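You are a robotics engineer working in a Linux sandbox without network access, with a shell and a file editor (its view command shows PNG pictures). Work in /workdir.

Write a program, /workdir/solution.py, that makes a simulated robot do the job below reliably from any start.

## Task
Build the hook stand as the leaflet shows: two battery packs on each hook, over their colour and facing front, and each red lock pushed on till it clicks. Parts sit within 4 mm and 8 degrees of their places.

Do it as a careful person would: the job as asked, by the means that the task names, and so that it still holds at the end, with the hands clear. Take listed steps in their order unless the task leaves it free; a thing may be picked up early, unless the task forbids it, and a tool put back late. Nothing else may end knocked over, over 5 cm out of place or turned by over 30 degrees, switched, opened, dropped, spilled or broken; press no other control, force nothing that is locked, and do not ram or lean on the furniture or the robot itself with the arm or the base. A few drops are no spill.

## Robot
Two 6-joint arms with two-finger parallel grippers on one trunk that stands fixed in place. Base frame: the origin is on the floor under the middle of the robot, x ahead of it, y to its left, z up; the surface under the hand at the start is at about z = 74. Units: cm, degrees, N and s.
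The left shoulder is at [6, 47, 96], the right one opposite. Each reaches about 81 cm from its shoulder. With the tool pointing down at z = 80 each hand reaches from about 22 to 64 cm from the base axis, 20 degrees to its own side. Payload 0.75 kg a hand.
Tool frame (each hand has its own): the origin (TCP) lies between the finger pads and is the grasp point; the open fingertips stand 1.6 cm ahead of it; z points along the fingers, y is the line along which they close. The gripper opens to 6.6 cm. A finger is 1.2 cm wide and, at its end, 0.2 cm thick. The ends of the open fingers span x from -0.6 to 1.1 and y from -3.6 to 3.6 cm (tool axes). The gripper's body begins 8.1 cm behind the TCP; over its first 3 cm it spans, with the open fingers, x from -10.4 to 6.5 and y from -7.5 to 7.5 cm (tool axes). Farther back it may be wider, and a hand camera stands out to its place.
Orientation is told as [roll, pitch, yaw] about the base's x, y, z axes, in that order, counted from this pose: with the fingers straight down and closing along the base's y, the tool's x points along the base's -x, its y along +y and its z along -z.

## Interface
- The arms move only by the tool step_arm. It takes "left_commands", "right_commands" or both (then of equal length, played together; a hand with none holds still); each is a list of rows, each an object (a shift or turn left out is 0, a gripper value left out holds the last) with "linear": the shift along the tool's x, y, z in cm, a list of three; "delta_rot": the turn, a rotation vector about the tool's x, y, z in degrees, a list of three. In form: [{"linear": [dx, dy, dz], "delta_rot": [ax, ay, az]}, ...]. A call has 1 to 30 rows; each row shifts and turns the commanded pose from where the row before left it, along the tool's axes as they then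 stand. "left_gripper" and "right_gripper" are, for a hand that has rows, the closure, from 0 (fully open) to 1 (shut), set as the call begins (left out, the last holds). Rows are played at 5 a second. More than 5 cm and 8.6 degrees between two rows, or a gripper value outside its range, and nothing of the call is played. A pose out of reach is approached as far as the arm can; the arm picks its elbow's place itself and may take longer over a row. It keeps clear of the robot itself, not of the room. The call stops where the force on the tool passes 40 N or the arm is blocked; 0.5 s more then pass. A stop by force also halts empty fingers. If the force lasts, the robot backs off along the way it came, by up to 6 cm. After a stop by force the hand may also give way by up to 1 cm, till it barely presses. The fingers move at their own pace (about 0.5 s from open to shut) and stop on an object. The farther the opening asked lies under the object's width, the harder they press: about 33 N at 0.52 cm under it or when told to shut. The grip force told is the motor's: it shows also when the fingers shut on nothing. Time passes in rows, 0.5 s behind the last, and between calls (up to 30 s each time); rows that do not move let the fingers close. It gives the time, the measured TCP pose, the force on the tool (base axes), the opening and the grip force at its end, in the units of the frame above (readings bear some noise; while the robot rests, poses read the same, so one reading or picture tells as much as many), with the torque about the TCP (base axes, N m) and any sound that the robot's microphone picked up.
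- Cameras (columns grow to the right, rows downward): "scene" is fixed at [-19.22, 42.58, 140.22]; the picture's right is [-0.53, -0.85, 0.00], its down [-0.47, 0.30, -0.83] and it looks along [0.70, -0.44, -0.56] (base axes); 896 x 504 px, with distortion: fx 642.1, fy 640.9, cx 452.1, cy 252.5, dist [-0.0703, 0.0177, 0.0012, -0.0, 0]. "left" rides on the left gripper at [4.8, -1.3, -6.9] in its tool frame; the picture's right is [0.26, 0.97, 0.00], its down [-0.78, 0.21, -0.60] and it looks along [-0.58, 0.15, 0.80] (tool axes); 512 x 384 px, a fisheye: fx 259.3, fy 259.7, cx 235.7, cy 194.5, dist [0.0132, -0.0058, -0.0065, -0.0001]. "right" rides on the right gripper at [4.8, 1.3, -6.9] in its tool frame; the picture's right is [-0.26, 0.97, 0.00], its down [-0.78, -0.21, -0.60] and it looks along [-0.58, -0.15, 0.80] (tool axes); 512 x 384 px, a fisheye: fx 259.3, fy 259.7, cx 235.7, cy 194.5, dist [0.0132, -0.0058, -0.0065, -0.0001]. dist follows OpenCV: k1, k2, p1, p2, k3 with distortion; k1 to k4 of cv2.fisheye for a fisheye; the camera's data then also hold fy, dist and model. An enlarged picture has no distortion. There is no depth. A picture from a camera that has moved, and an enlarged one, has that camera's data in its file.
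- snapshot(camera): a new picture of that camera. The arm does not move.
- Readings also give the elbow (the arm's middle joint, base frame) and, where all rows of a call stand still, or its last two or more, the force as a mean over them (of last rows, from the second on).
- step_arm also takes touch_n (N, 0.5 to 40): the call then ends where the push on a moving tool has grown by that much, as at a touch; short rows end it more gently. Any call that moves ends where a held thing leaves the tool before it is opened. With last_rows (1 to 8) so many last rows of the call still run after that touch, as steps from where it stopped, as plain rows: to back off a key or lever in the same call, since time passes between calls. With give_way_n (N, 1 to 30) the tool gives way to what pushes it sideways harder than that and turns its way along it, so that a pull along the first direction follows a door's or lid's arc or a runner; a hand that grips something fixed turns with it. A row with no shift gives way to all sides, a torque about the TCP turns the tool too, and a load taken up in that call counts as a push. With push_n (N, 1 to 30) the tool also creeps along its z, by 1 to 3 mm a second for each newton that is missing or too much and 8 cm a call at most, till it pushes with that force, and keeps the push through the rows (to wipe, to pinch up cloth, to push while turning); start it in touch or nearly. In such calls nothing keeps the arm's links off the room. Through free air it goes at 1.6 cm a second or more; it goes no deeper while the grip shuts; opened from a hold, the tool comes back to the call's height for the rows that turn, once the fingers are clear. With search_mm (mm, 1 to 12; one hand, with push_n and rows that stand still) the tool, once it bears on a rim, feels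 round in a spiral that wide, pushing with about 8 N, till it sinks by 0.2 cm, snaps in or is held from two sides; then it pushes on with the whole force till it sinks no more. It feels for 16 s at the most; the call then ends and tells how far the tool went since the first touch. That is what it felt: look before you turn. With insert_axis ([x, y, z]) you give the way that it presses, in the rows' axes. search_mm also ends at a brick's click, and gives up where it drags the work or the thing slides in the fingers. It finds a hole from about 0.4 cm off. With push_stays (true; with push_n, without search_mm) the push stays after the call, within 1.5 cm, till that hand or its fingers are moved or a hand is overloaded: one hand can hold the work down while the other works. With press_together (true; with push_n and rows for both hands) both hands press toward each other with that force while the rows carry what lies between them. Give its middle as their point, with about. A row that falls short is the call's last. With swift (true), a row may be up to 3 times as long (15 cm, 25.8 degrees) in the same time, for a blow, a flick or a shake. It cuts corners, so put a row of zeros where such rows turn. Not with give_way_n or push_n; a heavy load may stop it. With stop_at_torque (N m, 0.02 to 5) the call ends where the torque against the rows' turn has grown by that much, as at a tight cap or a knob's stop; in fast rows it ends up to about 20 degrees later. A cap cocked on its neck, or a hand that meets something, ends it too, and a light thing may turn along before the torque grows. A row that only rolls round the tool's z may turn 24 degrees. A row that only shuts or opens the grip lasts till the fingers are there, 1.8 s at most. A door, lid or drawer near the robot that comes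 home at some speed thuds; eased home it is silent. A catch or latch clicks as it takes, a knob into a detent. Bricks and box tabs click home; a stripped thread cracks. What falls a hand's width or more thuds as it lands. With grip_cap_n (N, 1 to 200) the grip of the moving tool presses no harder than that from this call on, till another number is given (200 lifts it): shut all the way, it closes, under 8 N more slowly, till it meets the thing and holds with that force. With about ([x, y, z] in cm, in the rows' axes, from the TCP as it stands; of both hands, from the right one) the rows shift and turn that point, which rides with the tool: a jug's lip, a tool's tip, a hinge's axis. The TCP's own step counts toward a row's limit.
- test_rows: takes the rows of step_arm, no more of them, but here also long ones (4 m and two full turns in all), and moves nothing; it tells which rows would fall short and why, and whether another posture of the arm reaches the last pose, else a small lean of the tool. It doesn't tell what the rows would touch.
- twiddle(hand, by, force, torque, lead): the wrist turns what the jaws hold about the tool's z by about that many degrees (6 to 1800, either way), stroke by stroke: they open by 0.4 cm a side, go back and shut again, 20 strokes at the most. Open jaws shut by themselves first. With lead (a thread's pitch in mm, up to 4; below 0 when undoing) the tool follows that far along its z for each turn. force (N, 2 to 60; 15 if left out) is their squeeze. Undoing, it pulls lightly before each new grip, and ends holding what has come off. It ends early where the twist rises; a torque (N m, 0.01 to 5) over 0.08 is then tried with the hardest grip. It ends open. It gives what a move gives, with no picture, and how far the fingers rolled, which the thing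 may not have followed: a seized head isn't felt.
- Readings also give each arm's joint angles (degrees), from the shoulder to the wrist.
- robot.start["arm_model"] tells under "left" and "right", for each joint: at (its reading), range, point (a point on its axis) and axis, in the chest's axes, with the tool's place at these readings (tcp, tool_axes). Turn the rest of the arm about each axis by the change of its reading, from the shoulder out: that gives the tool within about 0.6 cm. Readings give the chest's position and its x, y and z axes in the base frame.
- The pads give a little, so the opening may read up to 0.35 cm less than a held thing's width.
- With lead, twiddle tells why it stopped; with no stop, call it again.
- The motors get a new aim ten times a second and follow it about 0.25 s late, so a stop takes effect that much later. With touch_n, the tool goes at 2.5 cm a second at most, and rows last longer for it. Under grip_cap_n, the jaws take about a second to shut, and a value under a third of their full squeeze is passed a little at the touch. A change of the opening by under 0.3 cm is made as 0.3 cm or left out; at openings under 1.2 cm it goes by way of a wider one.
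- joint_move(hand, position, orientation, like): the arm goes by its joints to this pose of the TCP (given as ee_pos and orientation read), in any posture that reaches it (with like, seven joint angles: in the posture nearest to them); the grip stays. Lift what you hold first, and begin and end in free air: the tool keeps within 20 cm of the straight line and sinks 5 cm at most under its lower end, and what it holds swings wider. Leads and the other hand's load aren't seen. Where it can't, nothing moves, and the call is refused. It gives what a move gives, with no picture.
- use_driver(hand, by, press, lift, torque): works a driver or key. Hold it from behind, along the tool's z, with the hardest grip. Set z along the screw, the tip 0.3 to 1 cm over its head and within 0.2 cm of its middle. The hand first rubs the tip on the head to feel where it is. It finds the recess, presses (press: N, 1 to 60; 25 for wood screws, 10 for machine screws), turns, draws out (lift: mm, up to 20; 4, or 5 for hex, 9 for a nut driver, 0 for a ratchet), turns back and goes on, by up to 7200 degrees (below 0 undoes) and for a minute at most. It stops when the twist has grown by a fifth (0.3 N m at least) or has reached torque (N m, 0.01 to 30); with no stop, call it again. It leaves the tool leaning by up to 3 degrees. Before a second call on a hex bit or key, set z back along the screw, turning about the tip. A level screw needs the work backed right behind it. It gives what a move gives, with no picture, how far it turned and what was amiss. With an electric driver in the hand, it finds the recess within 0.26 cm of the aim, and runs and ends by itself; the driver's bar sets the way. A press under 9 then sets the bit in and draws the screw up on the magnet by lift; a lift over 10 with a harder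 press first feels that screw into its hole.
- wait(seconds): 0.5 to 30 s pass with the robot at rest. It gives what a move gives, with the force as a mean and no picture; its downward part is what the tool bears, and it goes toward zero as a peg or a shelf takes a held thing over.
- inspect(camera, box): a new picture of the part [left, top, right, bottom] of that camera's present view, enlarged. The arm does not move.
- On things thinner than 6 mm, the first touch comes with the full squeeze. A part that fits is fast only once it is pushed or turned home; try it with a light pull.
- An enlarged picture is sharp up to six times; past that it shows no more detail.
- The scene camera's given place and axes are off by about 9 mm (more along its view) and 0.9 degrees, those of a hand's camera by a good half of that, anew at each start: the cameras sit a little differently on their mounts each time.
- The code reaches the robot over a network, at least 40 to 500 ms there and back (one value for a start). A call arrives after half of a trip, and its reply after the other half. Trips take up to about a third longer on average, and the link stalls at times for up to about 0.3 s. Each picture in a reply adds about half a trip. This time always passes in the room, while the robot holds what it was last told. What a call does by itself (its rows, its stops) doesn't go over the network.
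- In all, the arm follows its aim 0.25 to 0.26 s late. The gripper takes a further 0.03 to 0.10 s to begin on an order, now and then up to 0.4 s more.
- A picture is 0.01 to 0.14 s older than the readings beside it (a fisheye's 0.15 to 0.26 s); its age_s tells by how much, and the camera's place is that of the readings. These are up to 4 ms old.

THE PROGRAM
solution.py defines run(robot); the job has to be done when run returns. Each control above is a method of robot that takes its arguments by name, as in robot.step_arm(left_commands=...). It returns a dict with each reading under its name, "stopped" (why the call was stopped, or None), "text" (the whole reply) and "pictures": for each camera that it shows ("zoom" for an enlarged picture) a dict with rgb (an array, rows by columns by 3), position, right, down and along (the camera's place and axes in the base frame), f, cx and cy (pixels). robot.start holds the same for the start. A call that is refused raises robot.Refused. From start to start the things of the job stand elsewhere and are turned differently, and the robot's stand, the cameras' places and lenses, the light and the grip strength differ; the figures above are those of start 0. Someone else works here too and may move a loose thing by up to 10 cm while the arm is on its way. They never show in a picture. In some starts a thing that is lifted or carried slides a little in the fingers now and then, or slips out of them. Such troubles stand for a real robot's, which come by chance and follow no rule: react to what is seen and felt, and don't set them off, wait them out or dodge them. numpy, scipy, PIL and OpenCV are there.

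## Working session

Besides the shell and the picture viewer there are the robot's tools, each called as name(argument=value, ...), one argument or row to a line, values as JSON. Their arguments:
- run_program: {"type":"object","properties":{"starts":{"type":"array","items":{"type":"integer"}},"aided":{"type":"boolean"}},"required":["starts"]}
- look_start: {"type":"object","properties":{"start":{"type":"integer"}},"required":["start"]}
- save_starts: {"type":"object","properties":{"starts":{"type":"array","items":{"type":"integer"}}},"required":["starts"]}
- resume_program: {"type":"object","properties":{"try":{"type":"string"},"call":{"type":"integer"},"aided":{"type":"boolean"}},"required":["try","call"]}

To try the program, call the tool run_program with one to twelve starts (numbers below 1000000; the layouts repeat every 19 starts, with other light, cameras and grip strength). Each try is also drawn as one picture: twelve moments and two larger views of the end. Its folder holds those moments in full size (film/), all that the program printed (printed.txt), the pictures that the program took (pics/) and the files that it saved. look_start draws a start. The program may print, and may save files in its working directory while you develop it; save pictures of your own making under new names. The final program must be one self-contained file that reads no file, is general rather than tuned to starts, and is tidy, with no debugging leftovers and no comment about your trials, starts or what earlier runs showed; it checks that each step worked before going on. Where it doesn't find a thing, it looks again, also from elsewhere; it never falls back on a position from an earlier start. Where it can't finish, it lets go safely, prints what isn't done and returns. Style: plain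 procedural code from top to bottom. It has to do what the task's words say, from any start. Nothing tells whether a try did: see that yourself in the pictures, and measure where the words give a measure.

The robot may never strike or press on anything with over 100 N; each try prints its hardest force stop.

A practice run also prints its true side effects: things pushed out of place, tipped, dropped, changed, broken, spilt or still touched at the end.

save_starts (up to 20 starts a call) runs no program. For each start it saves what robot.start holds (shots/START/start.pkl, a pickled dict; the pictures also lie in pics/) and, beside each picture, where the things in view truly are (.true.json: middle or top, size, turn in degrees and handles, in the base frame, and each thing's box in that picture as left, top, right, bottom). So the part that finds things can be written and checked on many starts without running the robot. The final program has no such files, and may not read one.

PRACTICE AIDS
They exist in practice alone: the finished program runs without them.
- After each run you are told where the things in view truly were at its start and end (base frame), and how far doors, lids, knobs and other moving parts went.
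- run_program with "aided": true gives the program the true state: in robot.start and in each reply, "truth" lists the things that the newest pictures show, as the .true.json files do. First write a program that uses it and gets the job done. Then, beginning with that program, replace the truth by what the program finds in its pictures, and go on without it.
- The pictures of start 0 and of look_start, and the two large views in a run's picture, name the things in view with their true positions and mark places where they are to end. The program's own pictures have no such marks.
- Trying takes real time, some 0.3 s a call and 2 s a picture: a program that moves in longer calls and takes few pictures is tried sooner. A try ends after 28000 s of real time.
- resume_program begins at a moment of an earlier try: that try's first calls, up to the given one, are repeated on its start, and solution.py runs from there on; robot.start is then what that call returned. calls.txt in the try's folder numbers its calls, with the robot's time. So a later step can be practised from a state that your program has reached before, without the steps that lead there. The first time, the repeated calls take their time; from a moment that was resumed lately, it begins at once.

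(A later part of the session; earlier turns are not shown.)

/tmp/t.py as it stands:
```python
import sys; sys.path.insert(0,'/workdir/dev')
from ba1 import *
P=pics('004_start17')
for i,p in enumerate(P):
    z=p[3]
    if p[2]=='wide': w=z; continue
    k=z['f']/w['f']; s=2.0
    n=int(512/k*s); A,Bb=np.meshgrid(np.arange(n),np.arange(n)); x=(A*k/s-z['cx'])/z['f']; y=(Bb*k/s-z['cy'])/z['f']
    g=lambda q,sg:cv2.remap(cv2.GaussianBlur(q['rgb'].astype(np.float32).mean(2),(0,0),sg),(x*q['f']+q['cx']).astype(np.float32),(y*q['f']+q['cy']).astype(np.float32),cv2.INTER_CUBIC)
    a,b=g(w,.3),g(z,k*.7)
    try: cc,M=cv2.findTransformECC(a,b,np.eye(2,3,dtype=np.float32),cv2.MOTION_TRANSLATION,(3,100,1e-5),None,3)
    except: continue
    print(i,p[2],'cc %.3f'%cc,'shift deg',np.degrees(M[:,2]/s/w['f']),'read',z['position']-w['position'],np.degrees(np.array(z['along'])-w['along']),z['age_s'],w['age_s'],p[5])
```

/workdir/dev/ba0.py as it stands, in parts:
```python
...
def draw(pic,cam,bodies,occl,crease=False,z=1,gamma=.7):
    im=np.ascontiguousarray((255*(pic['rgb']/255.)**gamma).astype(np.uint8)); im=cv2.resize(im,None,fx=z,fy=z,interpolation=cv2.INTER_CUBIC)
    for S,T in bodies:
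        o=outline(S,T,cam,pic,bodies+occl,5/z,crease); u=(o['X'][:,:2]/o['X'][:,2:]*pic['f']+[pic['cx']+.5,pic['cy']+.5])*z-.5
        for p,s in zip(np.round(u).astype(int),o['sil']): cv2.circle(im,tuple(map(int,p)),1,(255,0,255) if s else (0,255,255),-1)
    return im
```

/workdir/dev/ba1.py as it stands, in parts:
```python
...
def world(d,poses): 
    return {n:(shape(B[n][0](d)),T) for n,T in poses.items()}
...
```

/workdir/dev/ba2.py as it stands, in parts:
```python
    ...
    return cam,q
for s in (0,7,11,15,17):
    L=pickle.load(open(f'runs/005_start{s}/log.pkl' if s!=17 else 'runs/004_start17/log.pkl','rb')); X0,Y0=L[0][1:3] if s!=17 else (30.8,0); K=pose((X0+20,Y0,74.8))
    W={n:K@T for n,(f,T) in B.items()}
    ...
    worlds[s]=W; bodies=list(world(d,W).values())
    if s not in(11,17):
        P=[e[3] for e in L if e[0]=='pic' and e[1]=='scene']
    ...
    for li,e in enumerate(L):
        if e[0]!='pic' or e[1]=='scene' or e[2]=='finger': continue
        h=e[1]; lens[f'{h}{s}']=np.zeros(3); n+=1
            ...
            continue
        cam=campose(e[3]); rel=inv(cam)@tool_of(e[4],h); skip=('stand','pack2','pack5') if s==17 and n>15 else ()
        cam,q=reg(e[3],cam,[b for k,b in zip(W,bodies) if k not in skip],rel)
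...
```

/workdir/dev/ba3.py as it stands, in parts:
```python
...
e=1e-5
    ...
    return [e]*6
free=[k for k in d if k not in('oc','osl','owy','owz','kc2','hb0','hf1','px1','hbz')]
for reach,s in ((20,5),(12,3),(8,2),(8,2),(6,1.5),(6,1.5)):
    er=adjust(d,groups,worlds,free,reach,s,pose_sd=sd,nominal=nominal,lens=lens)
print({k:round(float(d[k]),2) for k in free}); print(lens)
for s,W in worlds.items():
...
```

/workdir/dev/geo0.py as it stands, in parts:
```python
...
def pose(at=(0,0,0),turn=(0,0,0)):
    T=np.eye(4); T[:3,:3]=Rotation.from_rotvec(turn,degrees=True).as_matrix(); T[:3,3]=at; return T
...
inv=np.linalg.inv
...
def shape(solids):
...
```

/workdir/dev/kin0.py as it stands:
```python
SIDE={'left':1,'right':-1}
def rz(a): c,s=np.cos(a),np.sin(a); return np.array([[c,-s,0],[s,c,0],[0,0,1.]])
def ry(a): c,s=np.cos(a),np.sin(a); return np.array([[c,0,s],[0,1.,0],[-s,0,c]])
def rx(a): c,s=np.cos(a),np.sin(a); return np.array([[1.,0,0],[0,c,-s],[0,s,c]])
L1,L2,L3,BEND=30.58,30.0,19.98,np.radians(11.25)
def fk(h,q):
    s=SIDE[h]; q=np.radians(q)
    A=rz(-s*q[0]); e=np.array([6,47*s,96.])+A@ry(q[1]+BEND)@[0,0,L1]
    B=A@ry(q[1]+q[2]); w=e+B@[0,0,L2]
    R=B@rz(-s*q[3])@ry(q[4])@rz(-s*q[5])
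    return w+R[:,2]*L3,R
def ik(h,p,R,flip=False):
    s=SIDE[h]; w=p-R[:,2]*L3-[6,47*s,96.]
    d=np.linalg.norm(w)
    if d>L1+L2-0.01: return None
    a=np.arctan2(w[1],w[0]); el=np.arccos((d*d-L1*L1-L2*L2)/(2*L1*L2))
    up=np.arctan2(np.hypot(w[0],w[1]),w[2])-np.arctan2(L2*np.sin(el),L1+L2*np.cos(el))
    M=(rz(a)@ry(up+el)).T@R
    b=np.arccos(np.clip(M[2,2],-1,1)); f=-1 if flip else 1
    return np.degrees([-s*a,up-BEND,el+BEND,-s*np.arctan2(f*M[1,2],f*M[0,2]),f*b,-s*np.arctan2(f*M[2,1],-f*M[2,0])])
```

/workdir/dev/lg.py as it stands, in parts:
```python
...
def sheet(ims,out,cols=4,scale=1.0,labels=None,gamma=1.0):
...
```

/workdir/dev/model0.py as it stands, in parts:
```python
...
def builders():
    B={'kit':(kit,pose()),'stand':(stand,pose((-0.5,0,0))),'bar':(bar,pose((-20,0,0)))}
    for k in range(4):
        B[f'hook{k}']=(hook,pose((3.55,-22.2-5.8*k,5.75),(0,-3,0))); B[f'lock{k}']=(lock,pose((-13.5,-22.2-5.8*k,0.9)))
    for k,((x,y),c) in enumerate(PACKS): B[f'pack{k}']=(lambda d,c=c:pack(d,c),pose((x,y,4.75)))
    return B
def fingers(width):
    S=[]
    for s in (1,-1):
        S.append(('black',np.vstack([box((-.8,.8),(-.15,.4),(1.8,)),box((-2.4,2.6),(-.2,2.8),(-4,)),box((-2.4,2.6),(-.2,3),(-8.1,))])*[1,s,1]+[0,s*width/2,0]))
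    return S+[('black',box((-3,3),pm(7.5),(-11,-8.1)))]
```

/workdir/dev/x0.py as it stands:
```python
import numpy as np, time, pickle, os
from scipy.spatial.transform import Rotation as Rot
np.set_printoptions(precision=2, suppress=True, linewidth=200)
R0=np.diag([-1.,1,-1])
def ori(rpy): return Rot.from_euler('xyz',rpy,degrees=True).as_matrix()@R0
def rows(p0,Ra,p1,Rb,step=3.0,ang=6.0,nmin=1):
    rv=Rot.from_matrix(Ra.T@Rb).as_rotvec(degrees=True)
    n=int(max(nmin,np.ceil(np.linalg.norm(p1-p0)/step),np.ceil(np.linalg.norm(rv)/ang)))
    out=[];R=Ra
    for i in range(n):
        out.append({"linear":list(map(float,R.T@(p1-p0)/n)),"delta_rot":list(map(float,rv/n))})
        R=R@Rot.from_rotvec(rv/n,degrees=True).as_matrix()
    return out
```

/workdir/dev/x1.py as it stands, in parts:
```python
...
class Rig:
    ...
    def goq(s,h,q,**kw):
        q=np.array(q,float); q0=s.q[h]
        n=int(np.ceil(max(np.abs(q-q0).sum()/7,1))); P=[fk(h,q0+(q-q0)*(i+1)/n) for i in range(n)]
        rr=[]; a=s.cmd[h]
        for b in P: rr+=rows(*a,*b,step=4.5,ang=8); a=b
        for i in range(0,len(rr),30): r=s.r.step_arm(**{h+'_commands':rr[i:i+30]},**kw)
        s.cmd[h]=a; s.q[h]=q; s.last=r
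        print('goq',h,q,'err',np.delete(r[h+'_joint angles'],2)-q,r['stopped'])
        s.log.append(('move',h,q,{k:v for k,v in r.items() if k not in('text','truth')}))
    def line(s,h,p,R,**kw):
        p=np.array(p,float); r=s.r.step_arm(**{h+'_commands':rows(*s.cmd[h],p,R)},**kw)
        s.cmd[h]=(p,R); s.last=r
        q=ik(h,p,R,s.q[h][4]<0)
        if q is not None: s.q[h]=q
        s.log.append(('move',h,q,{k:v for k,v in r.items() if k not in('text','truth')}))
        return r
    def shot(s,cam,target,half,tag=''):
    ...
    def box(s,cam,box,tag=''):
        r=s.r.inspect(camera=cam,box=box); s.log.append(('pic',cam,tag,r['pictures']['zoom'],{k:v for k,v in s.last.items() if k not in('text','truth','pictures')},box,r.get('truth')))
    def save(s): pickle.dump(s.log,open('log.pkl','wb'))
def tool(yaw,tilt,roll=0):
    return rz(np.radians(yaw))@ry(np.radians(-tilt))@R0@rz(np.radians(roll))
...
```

```bash
cd /workdir
python3 - <<'E'
s=open('dev/x1.py').read()
s=s.replace("        for i in range(0,len(rr),30)","        rr+=[{}]*4\n        for i in range(0,len(rr),30)").replace("rows(*s.cmd[h],p,R)},**kw)","rows(*s.cmd[h],p,R)+[{}]*4},**kw)")
s='\n'.join(l for l in s.split('\n') if "print('goq'" not in l)
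open('dev/x1.py','w').write(s)
E
cat dev/x0.py dev/kin0.py dev/x1.py > solution.py; cat >> solution.py <<'E'
PLAN=[
 ('right',[40,-28,92],(0,0,0),[('wide',),('hooks',[50,-31,79],12)]),
 ('right',[43,-28,84],(0,0,0),[('wide',),('hookfront',[53,-28,79.5],3),('hooktip',[45.5,-28,78.8],1.5),('hookfront',[53,-28,79.5],3)]),
 ('right',[36,-28,80],(0,10,0),[('wide',),('lock',[37.3,-28,75.7],3),('hooktip',[45.5,-28,78.8],2.5)]),
 ('right',[40,-40,88],(30,0,0),[]),
 ('right',[50,-48,88],(70,0,0),[]),
 ('right',[53,-49,80],(80,15,0),[('wide',),('hookside',[54,-39.6,79.5],3),('hookside2',[50,-39.6,79.5],6)]),
 ('right',[45,-46,80],(80,15,0),[('wide',),('tipside',[45.5,-39.6,78.7],2)]),
 ('right',[38,-46,79],(80,10,0),[('wide',),('lockside',[37.3,-39.6,75.7],2)]),
 ('right',[45,-45,92],(70,0,0),[]),
 ('right',[47,-34,85],(0,-25,0),[('wide',),('lockhole',[38,-33.8,75.7],2)]),
 ('right',[50,-34,92],(0,0,0),[]),
 ('right',[54,-32,87],(20,0,150),[('wide',),('hookback',[54,-33.8,80],3),('lockhole',[38,-33.8,75.7],2)]),
 ('right',[50,-25,98],(20,10,0),[]),
 ('right',[51,-16,96],(20,20,0),[('wide',),('post',[50.3,-15.7,90.5],2.5)]),
 ('right',[50,-18,96],(60,10,0),[('wide',),('post',[50.3,-15.7,90.5],2.5)]),
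 ('right',[48,-12,97],(20,25,0),[('wide',),('post',[50.3,-15.7,90.5],2.5)]),
 ('right',[59,-12,97],(25,48,0),[('wide',),('above',[69,-8,78],6)]),
 ('right',[45,-14,98],(0,0,0),[('wide',)]),
 ('right',[27,-12,84],(0,0,0),[('wide',),('barnotch',[30.8,-10,77],3),('barend',[30.8,-15,76.5],3)]),
 ('right',[30,-24,83],(70,0,0),[('wide',),('barend',[30.8,-16,76.5],3)]),
 ('right',[30,-30,100],(0,0,0),[]),
 ('left',[25,22,90],(0,10,0),[('wide',),('pack',[32.3,22.3,80],6),('hole',[32.3,22.3,82.5],3)]),
 ('left',[33,31,90],(-80,0,0),[('wide',),('packside',[32.3,22.3,80],6)]),
 ('left',[30,31,100],(0,0,0),[]),
]
def run(robot):
    g=Rig(robot)
    L=[t['centre'] for t in robot.start['truth'] if t['name']=='stop lock']
    X0=L[0][0]-6.5; Y0=round((max(l[1] for l in L)+22.2)/5)*5
    g.log.append(('info',X0,Y0,robot.start['truth']))
    if Y0==0 and X0<31:
      for h,p,(a,b,c),shots in PLAN:
        R=tool(a,b,c); q=ik(h,np.array(p,float),R)
        if q is None: continue
        g.line(h,p,R) if len(rows(*g.cmd[h],np.array(p),R))<=26 else g.goq(h,q)
        for s in shots:
            if s[0]=='wide': g.box(h,[40,0,440,384],'wide')
            else: g.shot(h,s[1],s[2],s[0])
    rng=np.random.default_rng(int(X0*10+Y0+100))
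    park=lambda h:[-10,-25,120,0,80,0]
    for h in ('left','right'): g.goq(h,park(h))
    for h in ('left','right'):
        s=SIDE[h]; n=0
        while n<16:
            p=np.array([X0+rng.uniform(-10,10),Y0+s*rng.uniform(-8,30),rng.uniform(90,102)])
            if p[0]>X0+3: p[2]=max(p[2],98)
            R=tool(-s*rng.uniform(-15,70),rng.uniform(-10,55),0); yaw=np.degrees(np.arctan2(-R[1,0],-R[0,0]))
            R=R@rz(np.radians(yaw+rng.uniform(-70,70)))
            q=ik(h,p,R)
            if q is None or q[2]<25 or abs(q[3])>70 or q[4]<15 or q[4]>110: continue
            n+=1
            g.goq(h,q); g.box(h,[20,0,450,384],'wide')
            if n%4==0:
                for k in range(3):
                    q=q+rng.normal(size=6)*1.3; g.goq(h,q); g.box(h,[20,0,450,384],'wide')
        g.goq(h,park(h))
    g.save()
E
```

```text
(no output)
```

run_program(
  starts=[17,2,14],
  aided=true,
)

```text
start 17: the program ran to its end; ended at 382 s after 197 calls; force stops 0; side effects: none; picture: runs/006_start17/film.png
truly, at the start (base frame, cm): notched crossbar middle [30.8, 0.0, 76.3], turned -90.0 degrees; display hook middle [50.3, -22.2, 79.5], turned -90.0 degrees; battery pack middle [54.3, 39.5, 79.5], turned -90.0 degrees; battery pack middle [43.3, 22.3, 79.5], turned -90.0 degrees; display hook middle [50.3, -28.0, 79.5], turned -90.0 degrees; battery pack middle [54.3, 30.9, 79.5], turned -90.0 degrees; battery pack middle [32.3, 39.5, 79.5], turned -90.0 degrees; display hook middle [50.3, -33.8, 79.5], turned -90.0 degrees; battery pack middle [43.3, 30.9, 79.5], turned -90.0 degrees; battery pack middle [32.3, 22.3, 79.5], turned -90.0 degrees; display hook middle [50.3, -39.6, 79.5], turned -90.0 degrees; battery pack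 middle [54.3, 22.3, 79.5], turned -90.0 degrees; battery pack middle [43.3, 39.5, 79.5], turned -90.0 degrees; stop lock middle [37.3, -22.2, 75.7], turned -90.0 degrees; stop lock middle [37.3, -28.0, 75.7], turned -90.0 degrees; stop lock middle [37.3, -33.8, 75.7], turned -90.0 degrees
truly, at the end (base frame, cm): notched crossbar middle [30.8, 0.0, 76.3], turned -90.0 degrees; display hook middle [50.3, -22.2, 79.5], turned -90.0 degrees; battery pack middle [54.3, 39.5, 79.5], turned -90.0 degrees; battery pack middle [43.3, 22.3, 79.5], turned -90.0 degrees; display hook middle [50.3, -28.0, 79.5], turned -90.0 degrees; battery pack middle [54.3, 30.9, 79.5], turned -90.0 degrees; battery pack middle [32.3, 39.5, 79.5], turned -90.0 degrees; display hook middle [50.3, -33.8, 79.5], turned -90.0 degrees; battery pack middle [43.3, 30.9, 79.5], turned -90.0 degrees; battery pack middle [32.3, 22.3, 79.5], turned -90.0 degrees; display hook middle [50.3, -39.6, 79.5], turned -90.0 degrees; battery pack middle [54.3, 22.3, 79.5], turned -90.0 degrees; battery pack middle [43.3, 39.5, 79.5], turned -90.0 degrees; stop lock middle [37.3, -22.2, 75.7], turned -90.0 degrees; stop lock middle [37.3, -28.0, 75.7], turned -90.0 degrees; stop lock middle [37.3, -33.8, 75.7], turned -90.0 degrees

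start 2: the program ran to its end; ended at 293 s after 133 calls; force stops 0; side effects: none; picture: runs/006_start2/film.png
truly, at the start (base frame, cm): notched crossbar middle [40.8, 0.0, 76.3], turned -90.0 degrees; display hook middle [60.3, -22.2, 79.5], turned -90.0 degrees; battery pack middle [64.3, 39.5, 79.5], turned -90.0 degrees; battery pack middle [53.3, 22.3, 79.5], turned -90.0 degrees; display hook middle [60.3, -28.0, 79.5], turned -90.0 degrees; battery pack middle [64.3, 30.9, 79.5], turned -90.0 degrees; battery pack middle [42.3, 39.5, 79.5], turned -90.0 degrees; display hook middle [60.3, -33.8, 79.5], turned -90.0 degrees; battery pack middle [53.3, 30.9, 79.5], turned -90.0 degrees; battery pack middle [42.3, 22.3, 79.5], turned -90.0 degrees; display hook middle [60.3, -39.6, 79.5], turned -90.0 degrees; battery pack middle [64.3, 22.3, 79.5], turned -90.0 degrees; battery pack middle [53.3, 39.5, 79.5], turned -90.0 degrees; stop lock middle [47.3, -22.2, 75.7], turned -90.0 degrees; stop lock middle [47.3, -28.0, 75.7], turned -90.0 degrees; stop lock middle [47.3, -33.8, 75.7], turned -90.0 degrees
truly, at the end (base frame, cm): notched crossbar middle [40.8, 0.0, 76.3], turned -90.0 degrees; display hook middle [60.3, -22.2, 79.5], turned -90.0 degrees; battery pack middle [64.3, 39.5, 79.5], turned -90.0 degrees; battery pack middle [53.3, 22.3, 79.5], turned -90.0 degrees; display hook middle [60.3, -28.0, 79.5], turned -90.0 degrees; battery pack middle [64.3, 30.9, 79.5], turned -90.0 degrees; battery pack middle [42.3, 39.5, 79.5], turned -90.0 degrees; display hook middle [60.3, -33.8, 79.5], turned -90.0 degrees; battery pack middle [53.3, 30.9, 79.5], turned -90.0 degrees; battery pack middle [42.3, 22.3,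 79.5], turned -90.0 degrees; display hook middle [60.3, -39.6, 79.5], turned -90.0 degrees; battery pack middle [64.3, 22.3, 79.5], turned -90.0 degrees; battery pack middle [53.3, 39.5, 79.5], turned -90.0 degrees; stop lock middle [47.3, -22.2, 75.7], turned -90.0 degrees; stop lock middle [47.3, -28.0, 75.7], turned -90.0 degrees; stop lock middle [47.3, -33.8, 75.7], turned -90.0 degrees

start 14: the program ran to its end; ended at 281 s after 132 calls; force stops 0; side effects: none; picture: runs/006_start14/film.png
truly, at the start (base frame, cm): notched crossbar middle [30.8, -10.0, 76.3], turned -90.0 degrees; display hook middle [50.3, -32.2, 79.5], turned -90.0 degrees; battery pack middle [54.3, 29.5, 79.5], turned -90.0 degrees; battery pack middle [43.3, 12.3, 79.5], turned -90.0 degrees; display hook middle [50.3, -38.0, 79.5], turned -90.0 degrees; battery pack middle [54.3, 20.9, 79.5], turned -90.0 degrees; battery pack middle [32.3, 29.5, 79.5], turned -90.0 degrees; display hook middle [50.3, -43.8, 79.5], turned -90.0 degrees; battery pack middle [43.3, 20.9, 79.5], turned -90.0 degrees; battery pack middle [32.3, 12.3, 79.5], turned -90.0 degrees; display hook middle [50.3, -49.6, 79.5], turned -90.0 degrees; battery pack middle [54.3, 12.3, 79.5], turned -90.0 degrees; battery pack middle [43.3, 29.5, 79.5], turned -90.0 degrees; stop lock middle [37.3, -32.2, 75.7], turned -90.0 degrees; stop lock middle [37.3, -38.0, 75.7], turned -90.0 degrees; stop lock middle [37.3, -43.8, 75.7], turned -90.0 degrees
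truly, at the end (base frame, cm): notched crossbar middle [30.8, -10.0, 76.3], turned -90.0 degrees; display hook middle [50.3, -32.2, 79.5], turned -90.0 degrees; battery pack middle [54.3, 29.5, 79.5], turned -90.0 degrees; battery pack middle [43.3, 12.3, 79.5], turned -90.0 degrees; display hook middle [50.3, -38.0, 79.5], turned -90.0 degrees; battery pack middle [54.3, 20.9, 79.5], turned -90.0 degrees; battery pack middle [32.3, 29.5, 79.5], turned -90.0 degrees; display hook middle [50.3, -43.8, 79.5], turned -90.0 degrees; battery pack middle [43.3, 20.9, 79.5], turned -90.0 degrees; battery pack middle [32.3, 12.3, 79.5], turned -90.0 degrees; display hook middle [50.3, -49.6, 79.5], turned -90.0 degrees; battery pack middle [54.3, 12.3, 79.5], turned -90.0 degrees; battery pack middle [43.3, 29.5, 79.5], turned -90.0 degrees; stop lock middle [37.3, -32.2, 75.7], turned -90.0 degrees; stop lock middle [37.3, -38.0, 75.7], turned -90.0 degrees; stop lock middle [37.3, -43.8, 75.7], turned -90.0 degrees
```

```bash
cd /workdir; sed -i "s/004_start17/006_start17/" /tmp/t.py; python3 /tmp/t.py | cut -c1-48 | paste - - | head -12
python3 - <<'E'
s=open('dev/model0.py').read()
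a=s.index('D=dict');b=s.index('def kit')
s=s[:a]+"""D=dict(bx0=-24.45,bx1=9.5,by=43,px0=-12.45,px1=4.5,py=17.0,pz=0.6,lx=-10.7,lw=3.0,lh=1.4,ls=7.4,
 ox=1.0,oy0=14.6,oy1=16.8,oz=16.7,osl=0.57,owy=16.2,oc=0.25,owz=16.4,
 rx=3.5,rw=0.5,ry0=-20,ry1=-42,rz=5.5,
 barl=16.1,barh=3.1,barw=0.5,nd=0.6,nw=1.3,bc=0.25,
 hw=1.2,hf0=-0.85,hf1=-0.55,hb0=0.55,hb1=0.85,ht=0.3,hfz=-2.4,hbz=-1.5,pgz=-1.4,pgr=0.2,tip=-8.9,cone=0.3,tr=0.08,
 cw=2.8,ch=4.75,ct=0.125,hz0=2.85,hz1=4.1,hy=1.3,
 kr=0.9,kl=1.0,kc=0.12,kc2=0.12)
"""+s[b:]
s=s.replace("pose((3.55,-22.2-5.8*k,5.75),(0,-3,0))","pose((3.5,-22.2-5.8*k,5.53),(0,-2,0))")
s=s.replace("box((-.8,.8),(-.15,.4),(1.8,)),box((-2.4,2.6),(-.2,2.8),(-4,)),box((-2.4,2.6),(-.2,3),(-8.1,))","box((-.8,.8),(-.15,.4),(1.8,)),box((-2.4,2.6),(-.2,2.8),(-4,)),box((-2.4,2.6),(-.2,3),(-8.1,))")
open('dev/model0.py','w').write(s)
s=open('dev/ba2.py').read()
s=s.replace("(0,7,11,15,17)","(0,7,15,17,2,14)").replace("f'runs/005_start{s}/log.pkl' if s!=17 else 'runs/004_start17/log.pkl'","f'runs/00{5 if s in (0,7,15) else 6}_start{s}/log.pkl'").replace(" if s!=17 else (30.8,0)","").replace("s not in(11,17)","s in (0,7,15)").replace("or e[2]=='finger'","or s in (0,7,15)").replace("('stand','pack2','pack5') if s==17 and n>15 else ()","()")
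open('dev/ba2.py','w').write(s)
s=open('dev/ba3.py').read()
s=s.replace("e=1e-5\n","e=1e-5\nimport ba1; ba1.LENS_SD[:]=[1e-5]*3\n").replace("('oc','osl','owy','owz','kc2','hb0','hf1','px1','hbz')","('px1',)").replace("; print(lens)","").replace("((20,5),(12,3)","((25,8),(20,5),(12,3)")
open('dev/ba3.py','w').write(s)
E
python3 dev/ba2.py; python3 dev/ba3.py | tail -20
cat > /tmp/t2.py <<'E'
import sys; sys.path.insert(0,'/workdir/dev')
from ba1 import *
d,groups,worlds,nominal,lens=pickle.load(open('/tmp/ba_all2.pkl','rb'))
ims=[]
for g in groups:
    if g['world']==17:
        for p in g['pics'][1:]: ims.append(draw(p,g['cam'],[v for k,v in world(d,worlds[17]).items() if k not in g['skip']],[(shape(fingers(6.6)),g['cam']@g['rel'])],False))
print(len(ims))
sheet([ims[i] for i in (1,2,4,6,8,9,10,11,13,14,17,19)],'/tmp/a.png',4,.95)
E
python3 /tmp/t2.py
```

```text
1 hooks cc 0.995 shift deg [0.057 0.036] read [ 	3 hookfront cc 0.935 shift deg [0.035 0.076] rea
4 hooktip cc 0.841 shift deg [-0.118  0.094] rea	5 hookfront cc 0.948 shift deg [0.03  0.061] rea
7 lock cc 0.992 shift deg [0.093 0.036] read [0.	8 hooktip cc 0.977 shift deg [0.047 0.035] read 
10 hookside cc 0.936 shift deg [0.077 0.034] rea	11 hookside2 cc 0.995 shift deg [0.053 0.044] re
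13 tipside cc 0.967 shift deg [ 0.136 -0.005] re	15 lockside cc 0.983 shift deg [-0.002  0.04 ] r
17 lockhole cc 0.989 shift deg [0.037 0.006] rea	19 hookback cc 0.989 shift deg [0.105 0.082] rea
20 lockhole cc 0.996 shift deg [0.11  0.094] rea	22 post cc 0.996 shift deg [0.076 0.08 ] read [0
24 post cc 0.991 shift deg [0.068 0.109] read [0	26 post cc 0.991 shift deg [0.076 0.057] read [0
28 above cc 0.983 shift deg [0.068 0.061] read [	31 barnotch cc 0.965 shift deg [0.071 0.061] rea
32 barend cc 0.960 shift deg [0.136 0.051] read 	34 barend cc 0.980 shift deg [0.082 0.046] read 
36 pack cc 0.991 shift deg [0.08  0.038] read [-	37 hole cc 0.951 shift deg [0.061 0.067] read [-
39 packside cc 0.994 shift deg [0.092 0.017] rea	
reach 6 q [0.76 0.79 0.82 0.84 0.77 0.72 0.63 0.64] rms [0.68 0.59 0.65 0.53 0.81 1.23 1.27 0.97]
{'bx0': -24.39, 'bx1': 9.43, 'by': 42.93, 'px0': -12.41, 'py': 16.96, 'pz': 0.61, 'lx': -10.63, 'lw': 2.97, 'lh': 1.34, 'ls': 7.41, 'ox': 1.01, 'oy0': 14.62, 'oy1': 16.78, 'oz': 16.66, 'osl': 0.53, 'owy': 16.16, 'oc': 0.15, 'owz': 16.65, 'rx': 3.49, 'rw': 0.48, 'ry0': -20.01, 'ry1': -41.98, 'rz': 5.43, 'barl': 16.11, 'barh': 3.06, 'barw': 0.47, 'nd': 0.53, 'nw': 1.33, 'bc': 0.22, 'hw': 1.19, 'hf0': -0.86, 'hf1': -0.83, 'hb0': 0.48, 'hb1': 0.78, 'ht': 0.25, 'hfz': -2.34, 'hbz': -2.12, 'pgz': -1.45, 'pgr': 0.19, 'tip': -8.89, 'cone': 0.16, 'tr': 0.06, 'cw': 2.79, 'ch': 4.73, 'ct': 0.14, 'hz0': 2.87, 'hz1': 4.1, 'hy': 1.34, 'kr': 0.88, 'kl': 0.96, 'kc': 0.09, 'kc2': 0.13}
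0 stand [-0.513 -0.014  0.   ] [ 0.     0.    -0.046]
0 hook0 [  3.491 -22.201   5.532] [ 0.011 -0.292  0.153]
0 hook3 [  3.47  -39.603   5.559] [ 0.003 -0.39   0.133]
7 stand [-0.475  0.013  0.   ] [0.    0.001 0.016]
7 hook0 [  3.476 -22.193   5.539] [ 0.011 -0.906 -0.231]
7 hook3 [  3.476 -39.591   5.504] [-0.002 -2.119  0.104]
15 stand [-0.552 -0.012 -0.   ] [-0.    -0.    -0.023]
15 hook0 [  3.494 -22.188   5.515] [ 0.023 -2.332 -0.176]
15 hook3 [  3.497 -39.609   5.545] [-0.001 -1.933  0.128]
17 stand [-0.548  0.002 -0.   ] [ 0.    -0.    -0.044]
17 hook0 [  3.521 -22.208   5.546] [ 0.007 -0.154  0.042]
17 hook3 [  3.524 -39.615   5.505] [-0.001 -0.423  0.313]
2 stand [-0.585  0.014  0.   ] [-0.     0.    -0.008]
2 hook0 [  3.49  -22.2     5.598] [-0.002 -0.199  0.1  ]
2 hook3 [  3.497 -39.609   5.595] [-0.01  -1.273  0.199]
14 stand [-0.541  0.02  -0.   ] [-0.     0.    -0.018]
14 hook0 [  3.515 -22.202   5.612] [-0.005 -0.632  0.089]
14 hook3 [  3.498 -39.602   5.597] [-0.004 -0.66   0.146]
23
```

View /tmp/a.png

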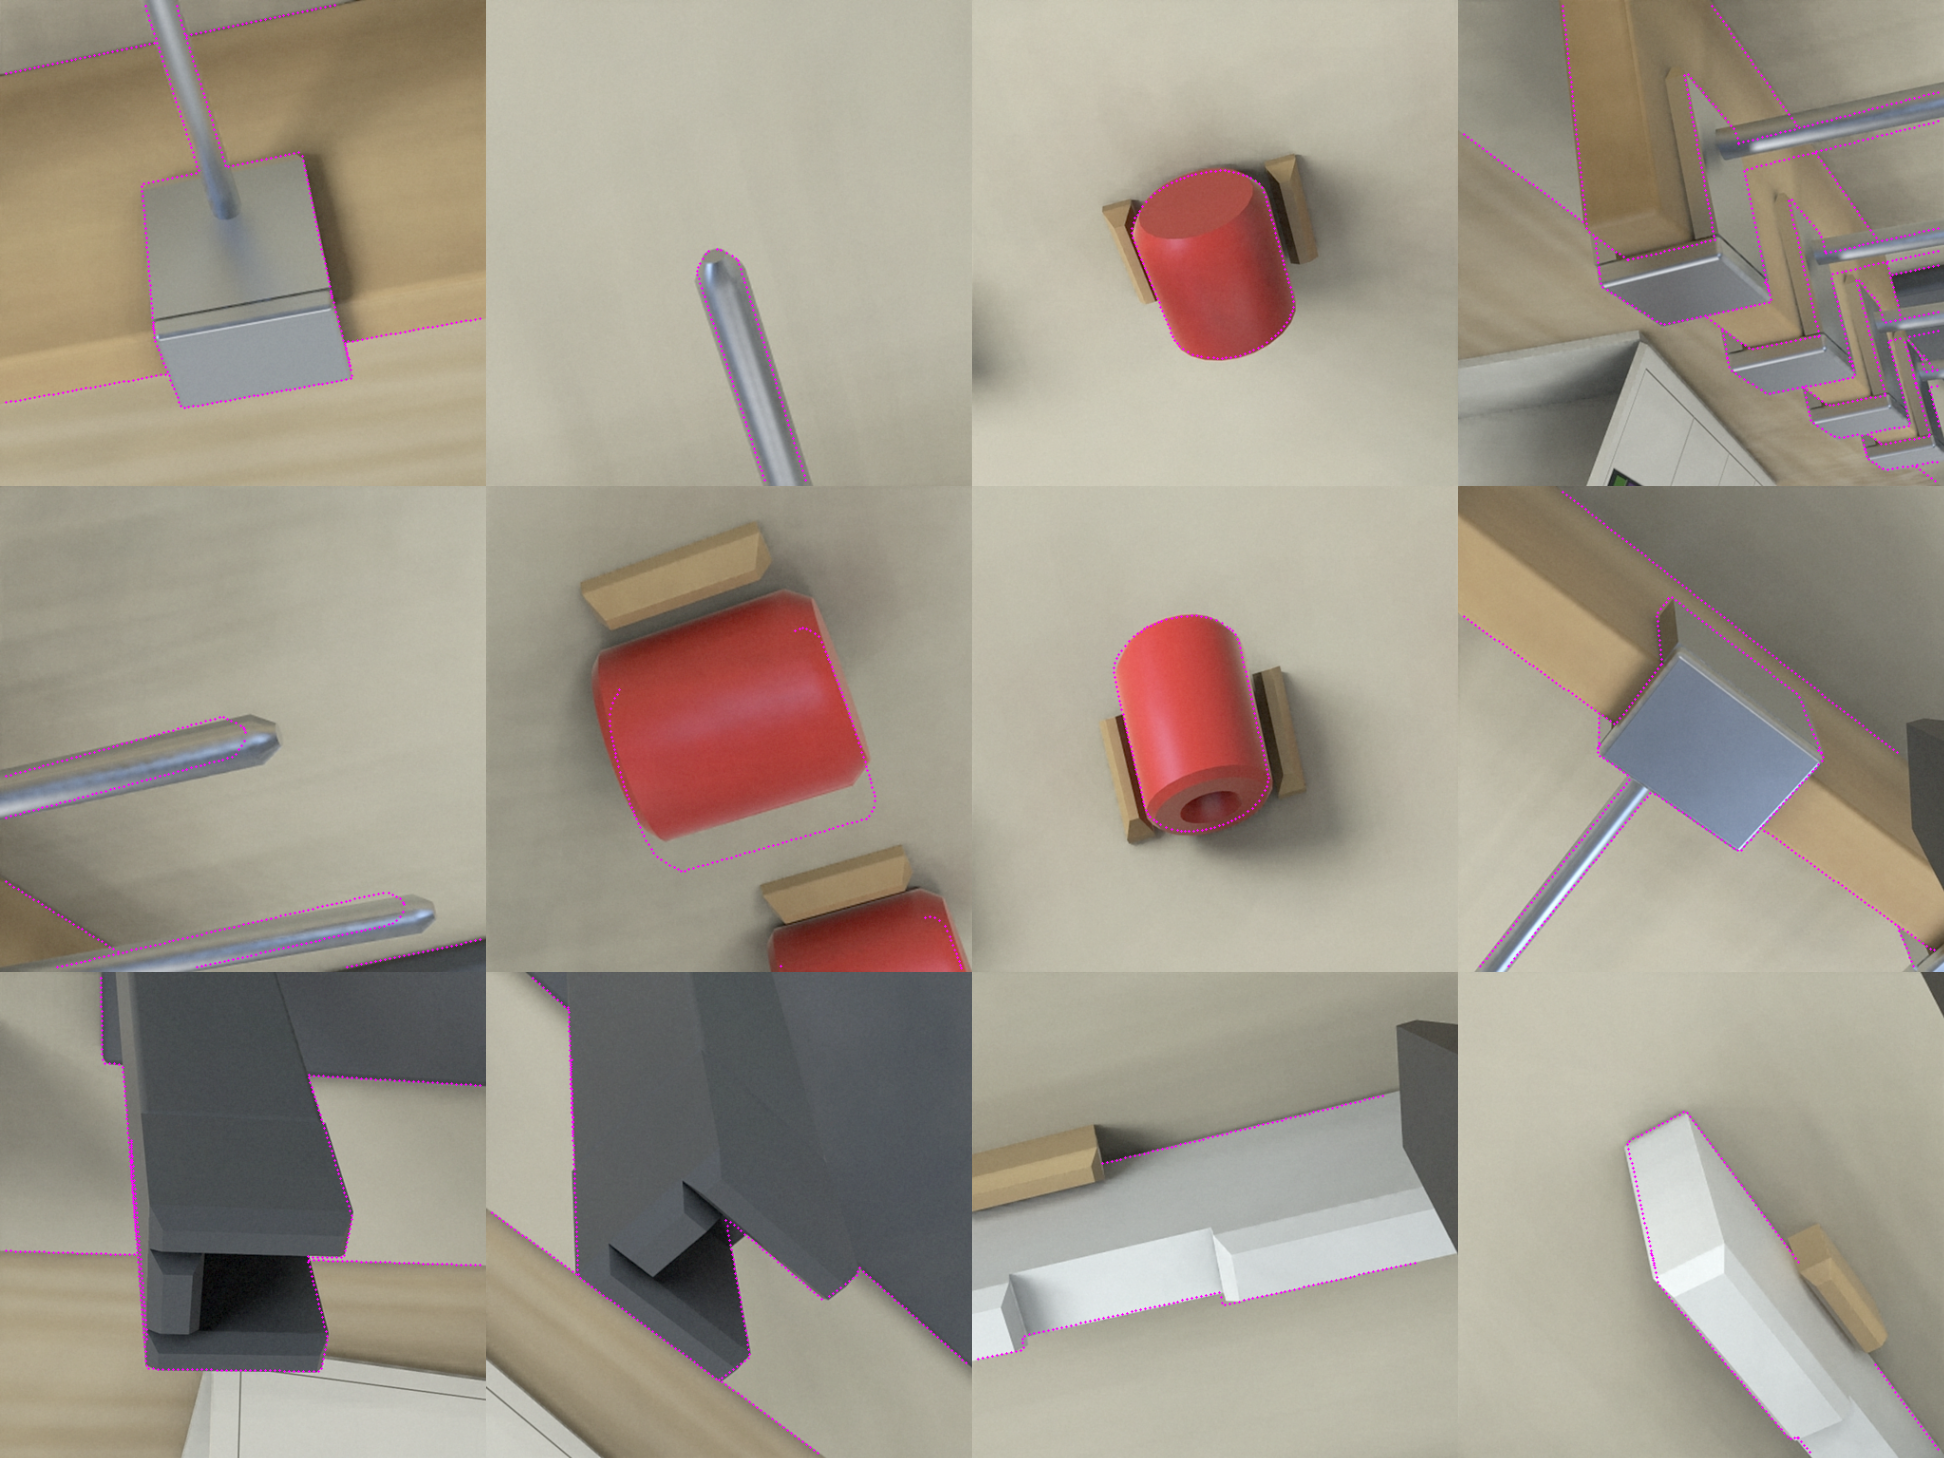

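```bash
cd /workdir
cat > dev/arm1.py <<'E'
import sys; sys.path.insert(0,'/workdir/dev')
from ba1 import *
from scipy.optimize import least_squares
exec(open('dev/x0.py').read()); exec(open('dev/kin0.py').read())
d,groups,worlds,nominal,lens=pickle.load(open('/tmp/ba_all2.pkl','rb'))
def T_(h,q): p,R=fk(h,q); T=np.eye(4); T[:3,:3]=R; T[:3,3]=p; return T
def grav(h,q):
    def U(q):
        s=SIDE[h]; a=np.radians(q); p,R=fk(h,q); w=p-R[:,2]*L3; e=96+L1*np.cos(a[1]+BEND)
        return 0.8*(96+e)/2+0.7*(e+w[2])/2+0.9*(w+R[:,2]*8.5-R[:,0]*0.7)[2]
    return -np.array([(U(q+np.eye(6)[j]*.01)-U(q))/np.radians(.01) for j in range(6)])*0.0981
def err(A,Bm): M=inv(A)@Bm; return np.r_[Rotation.from_matrix(M[:3,:3]).as_rotvec(degrees=True),M[:3,3]]
data={}
for s in (17,2,14):
    L=pickle.load(open(f'runs/006_start{s}/log.pkl','rb'))
    for h in SIDE:
        G=[g for g in groups if g['world']==s and g['kind']==h and g['q']>0.78 and len(g['pics'])==1]
        rowsx=[]
        for g in G:
            r=g['r']; q=ik(h,np.array(r[h+'_ee_pos']),ori(r[h+'_orientation']))
            mv=[e for e in L[:g['li']] if e[0]=='move' and e[1]==h]; prev=np.delete(mv[-2][3][h+'_joint angles'],2) if len(mv)>1 else q
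            rowsx.append(dict(q=q,cam=g['cam'],mount=inv(T_(h,q))@g['read'],g=grav(h,q),dq=q-prev,cmd=mv[-1][2]))
        data[s,h]=rowsx
pickle.dump(data,open('/tmp/armdata.pkl','wb'))
for (s,h),R in data.items():
    for name,n in (('offs',12),('+sag',16),('+lash',22)):
        def res(x):
            x=np.r_[x,np.zeros(22-len(x))]; o=[]
            for r in R:
                dq=x[:6]+np.r_[0,x[12:16],0]*r['g']+x[16:22]*np.tanh(np.r_[r['dq'][0],r['g'][1:5]*20,r['dq'][5]]/.5)
                o.append(err(T_(h,r['q']+dq)@r['mount']@pose(x[9:12],x[6:9]),r['cam'])/[.1,.1,.1,.05,.05,.05])
            return np.r_[np.ravel(o),x[:6]/3,x[6:9]/.5,x[9:12]/.3,x[12:]/2]
        o=least_squares(res,np.zeros(n),loss='soft_l1'); e=o.fun[:6*len(R)].reshape(-1,6)*[.1,.1,.1,.05,.05,.05]
        print(s,h,len(R),name,'rms',e.std(0))
    x=o.x; print('    off',x[:6],'mount',x[6:12],'\n    sag',x[12:16],'lash',x[16:])
E
python3 dev/arm1.py
```

```text
17 left 28 offs rms [0.15 0.16 0.1  0.08 0.09 0.12]
17 left 28 +sag rms [0.16 0.14 0.09 0.08 0.08 0.13]
17 left 28 +lash rms [0.16 0.13 0.09 0.08 0.08 0.13]
    off [-0.88 -0.35 -0.33  2.5  -0.18  1.16] mount [-0.12  0.   -0.01 -0.18  0.22  0.84] 
    sag [0.02 0.21 0.29 0.03] lash [ 0.   -0.16 -0.15  0.04 -0.03  0.03]
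17 right 29 offs rms [0.16 0.16 0.12 0.09 0.06 0.09]
17 right 29 +sag rms [0.15 0.16 0.12 0.09 0.06 0.08]
17 right 29 +lash rms [0.16 0.15 0.11 0.09 0.06 0.08]
    off [-0.08 -0.23  0.36  0.88 -0.38 -0.23] mount [ 0.14 -0.19 -0.23  0.16  0.06 -0.15] 
    sag [ 0.02 -0.03  0.42  0.13] lash [-0.01 -0.1   0.16 -0.05 -0.03 -0.03]
2 left 27 offs rms [0.08 0.08 0.05 0.05 0.06 0.04]
2 left 27 +sag rms [0.08 0.09 0.05 0.05 0.06 0.04]
2 left 27 +lash rms [0.08 0.08 0.05 0.05 0.06 0.04]
    off [ 0.04 -0.14  0.11 -0.35 -0.08 -0.52] mount [ 0.49  0.1   0.05  0.06 -0.32 -0.19] 
    sag [ 0.    0.   -0.06  0.16] lash [-0.   -0.06  0.05  0.03 -0.03  0.  ]
2 right 28 offs rms [0.26 0.21 0.22 0.23 0.12 0.1 ]
2 right 28 +sag rms [0.24 0.21 0.24 0.21 0.11 0.08]
2 right 28 +lash rms [0.25 0.21 0.23 0.21 0.11 0.08]
    off [-0.06 -0.82  1.1   1.16 -2.02 -3.42] mount [-0.15  0.14  0.06 -0.42 -0.62  0.13] 
    sag [ 0.07 -0.18  0.32  0.71] lash [-0.   -0.36  0.47  0.04  0.1   0.03]
14 left 28 offs rms [0.12 0.08 0.07 0.08 0.05 0.06]
14 left 28 +sag rms [0.12 0.08 0.08 0.07 0.04 0.06]
14 left 28 +lash rms [0.12 0.08 0.07 0.07 0.04 0.06]
    off [-0.48  0.19 -0.83  0.35  0.61 -2.8 ] mount [-0.17 -0.3  -0.21  0.2   0.09 -0.63] 
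    sag [-0.03  0.31  0.05 -0.34] lash [-0.01  0.08 -0.36 -0.05 -0.03 -0.03]
14 right 26 offs rms [0.14 0.14 0.12 0.09 0.11 0.09]
14 right 26 +sag rms [0.13 0.15 0.12 0.09 0.11 0.08]
14 right 26 +lash rms [0.13 0.16 0.1  0.09 0.11 0.08]
    off [-0.24 -0.25 -0.28  1.05  0.08 -2.66] mount [-0.44 -0.22 -0.35  0.48  0.85 -0.14] 
    sag [ 0.02  0.14 -0.43 -0.36] lash [ 0.01 -0.11 -0.12  0.11  0.09 -0.03]
```

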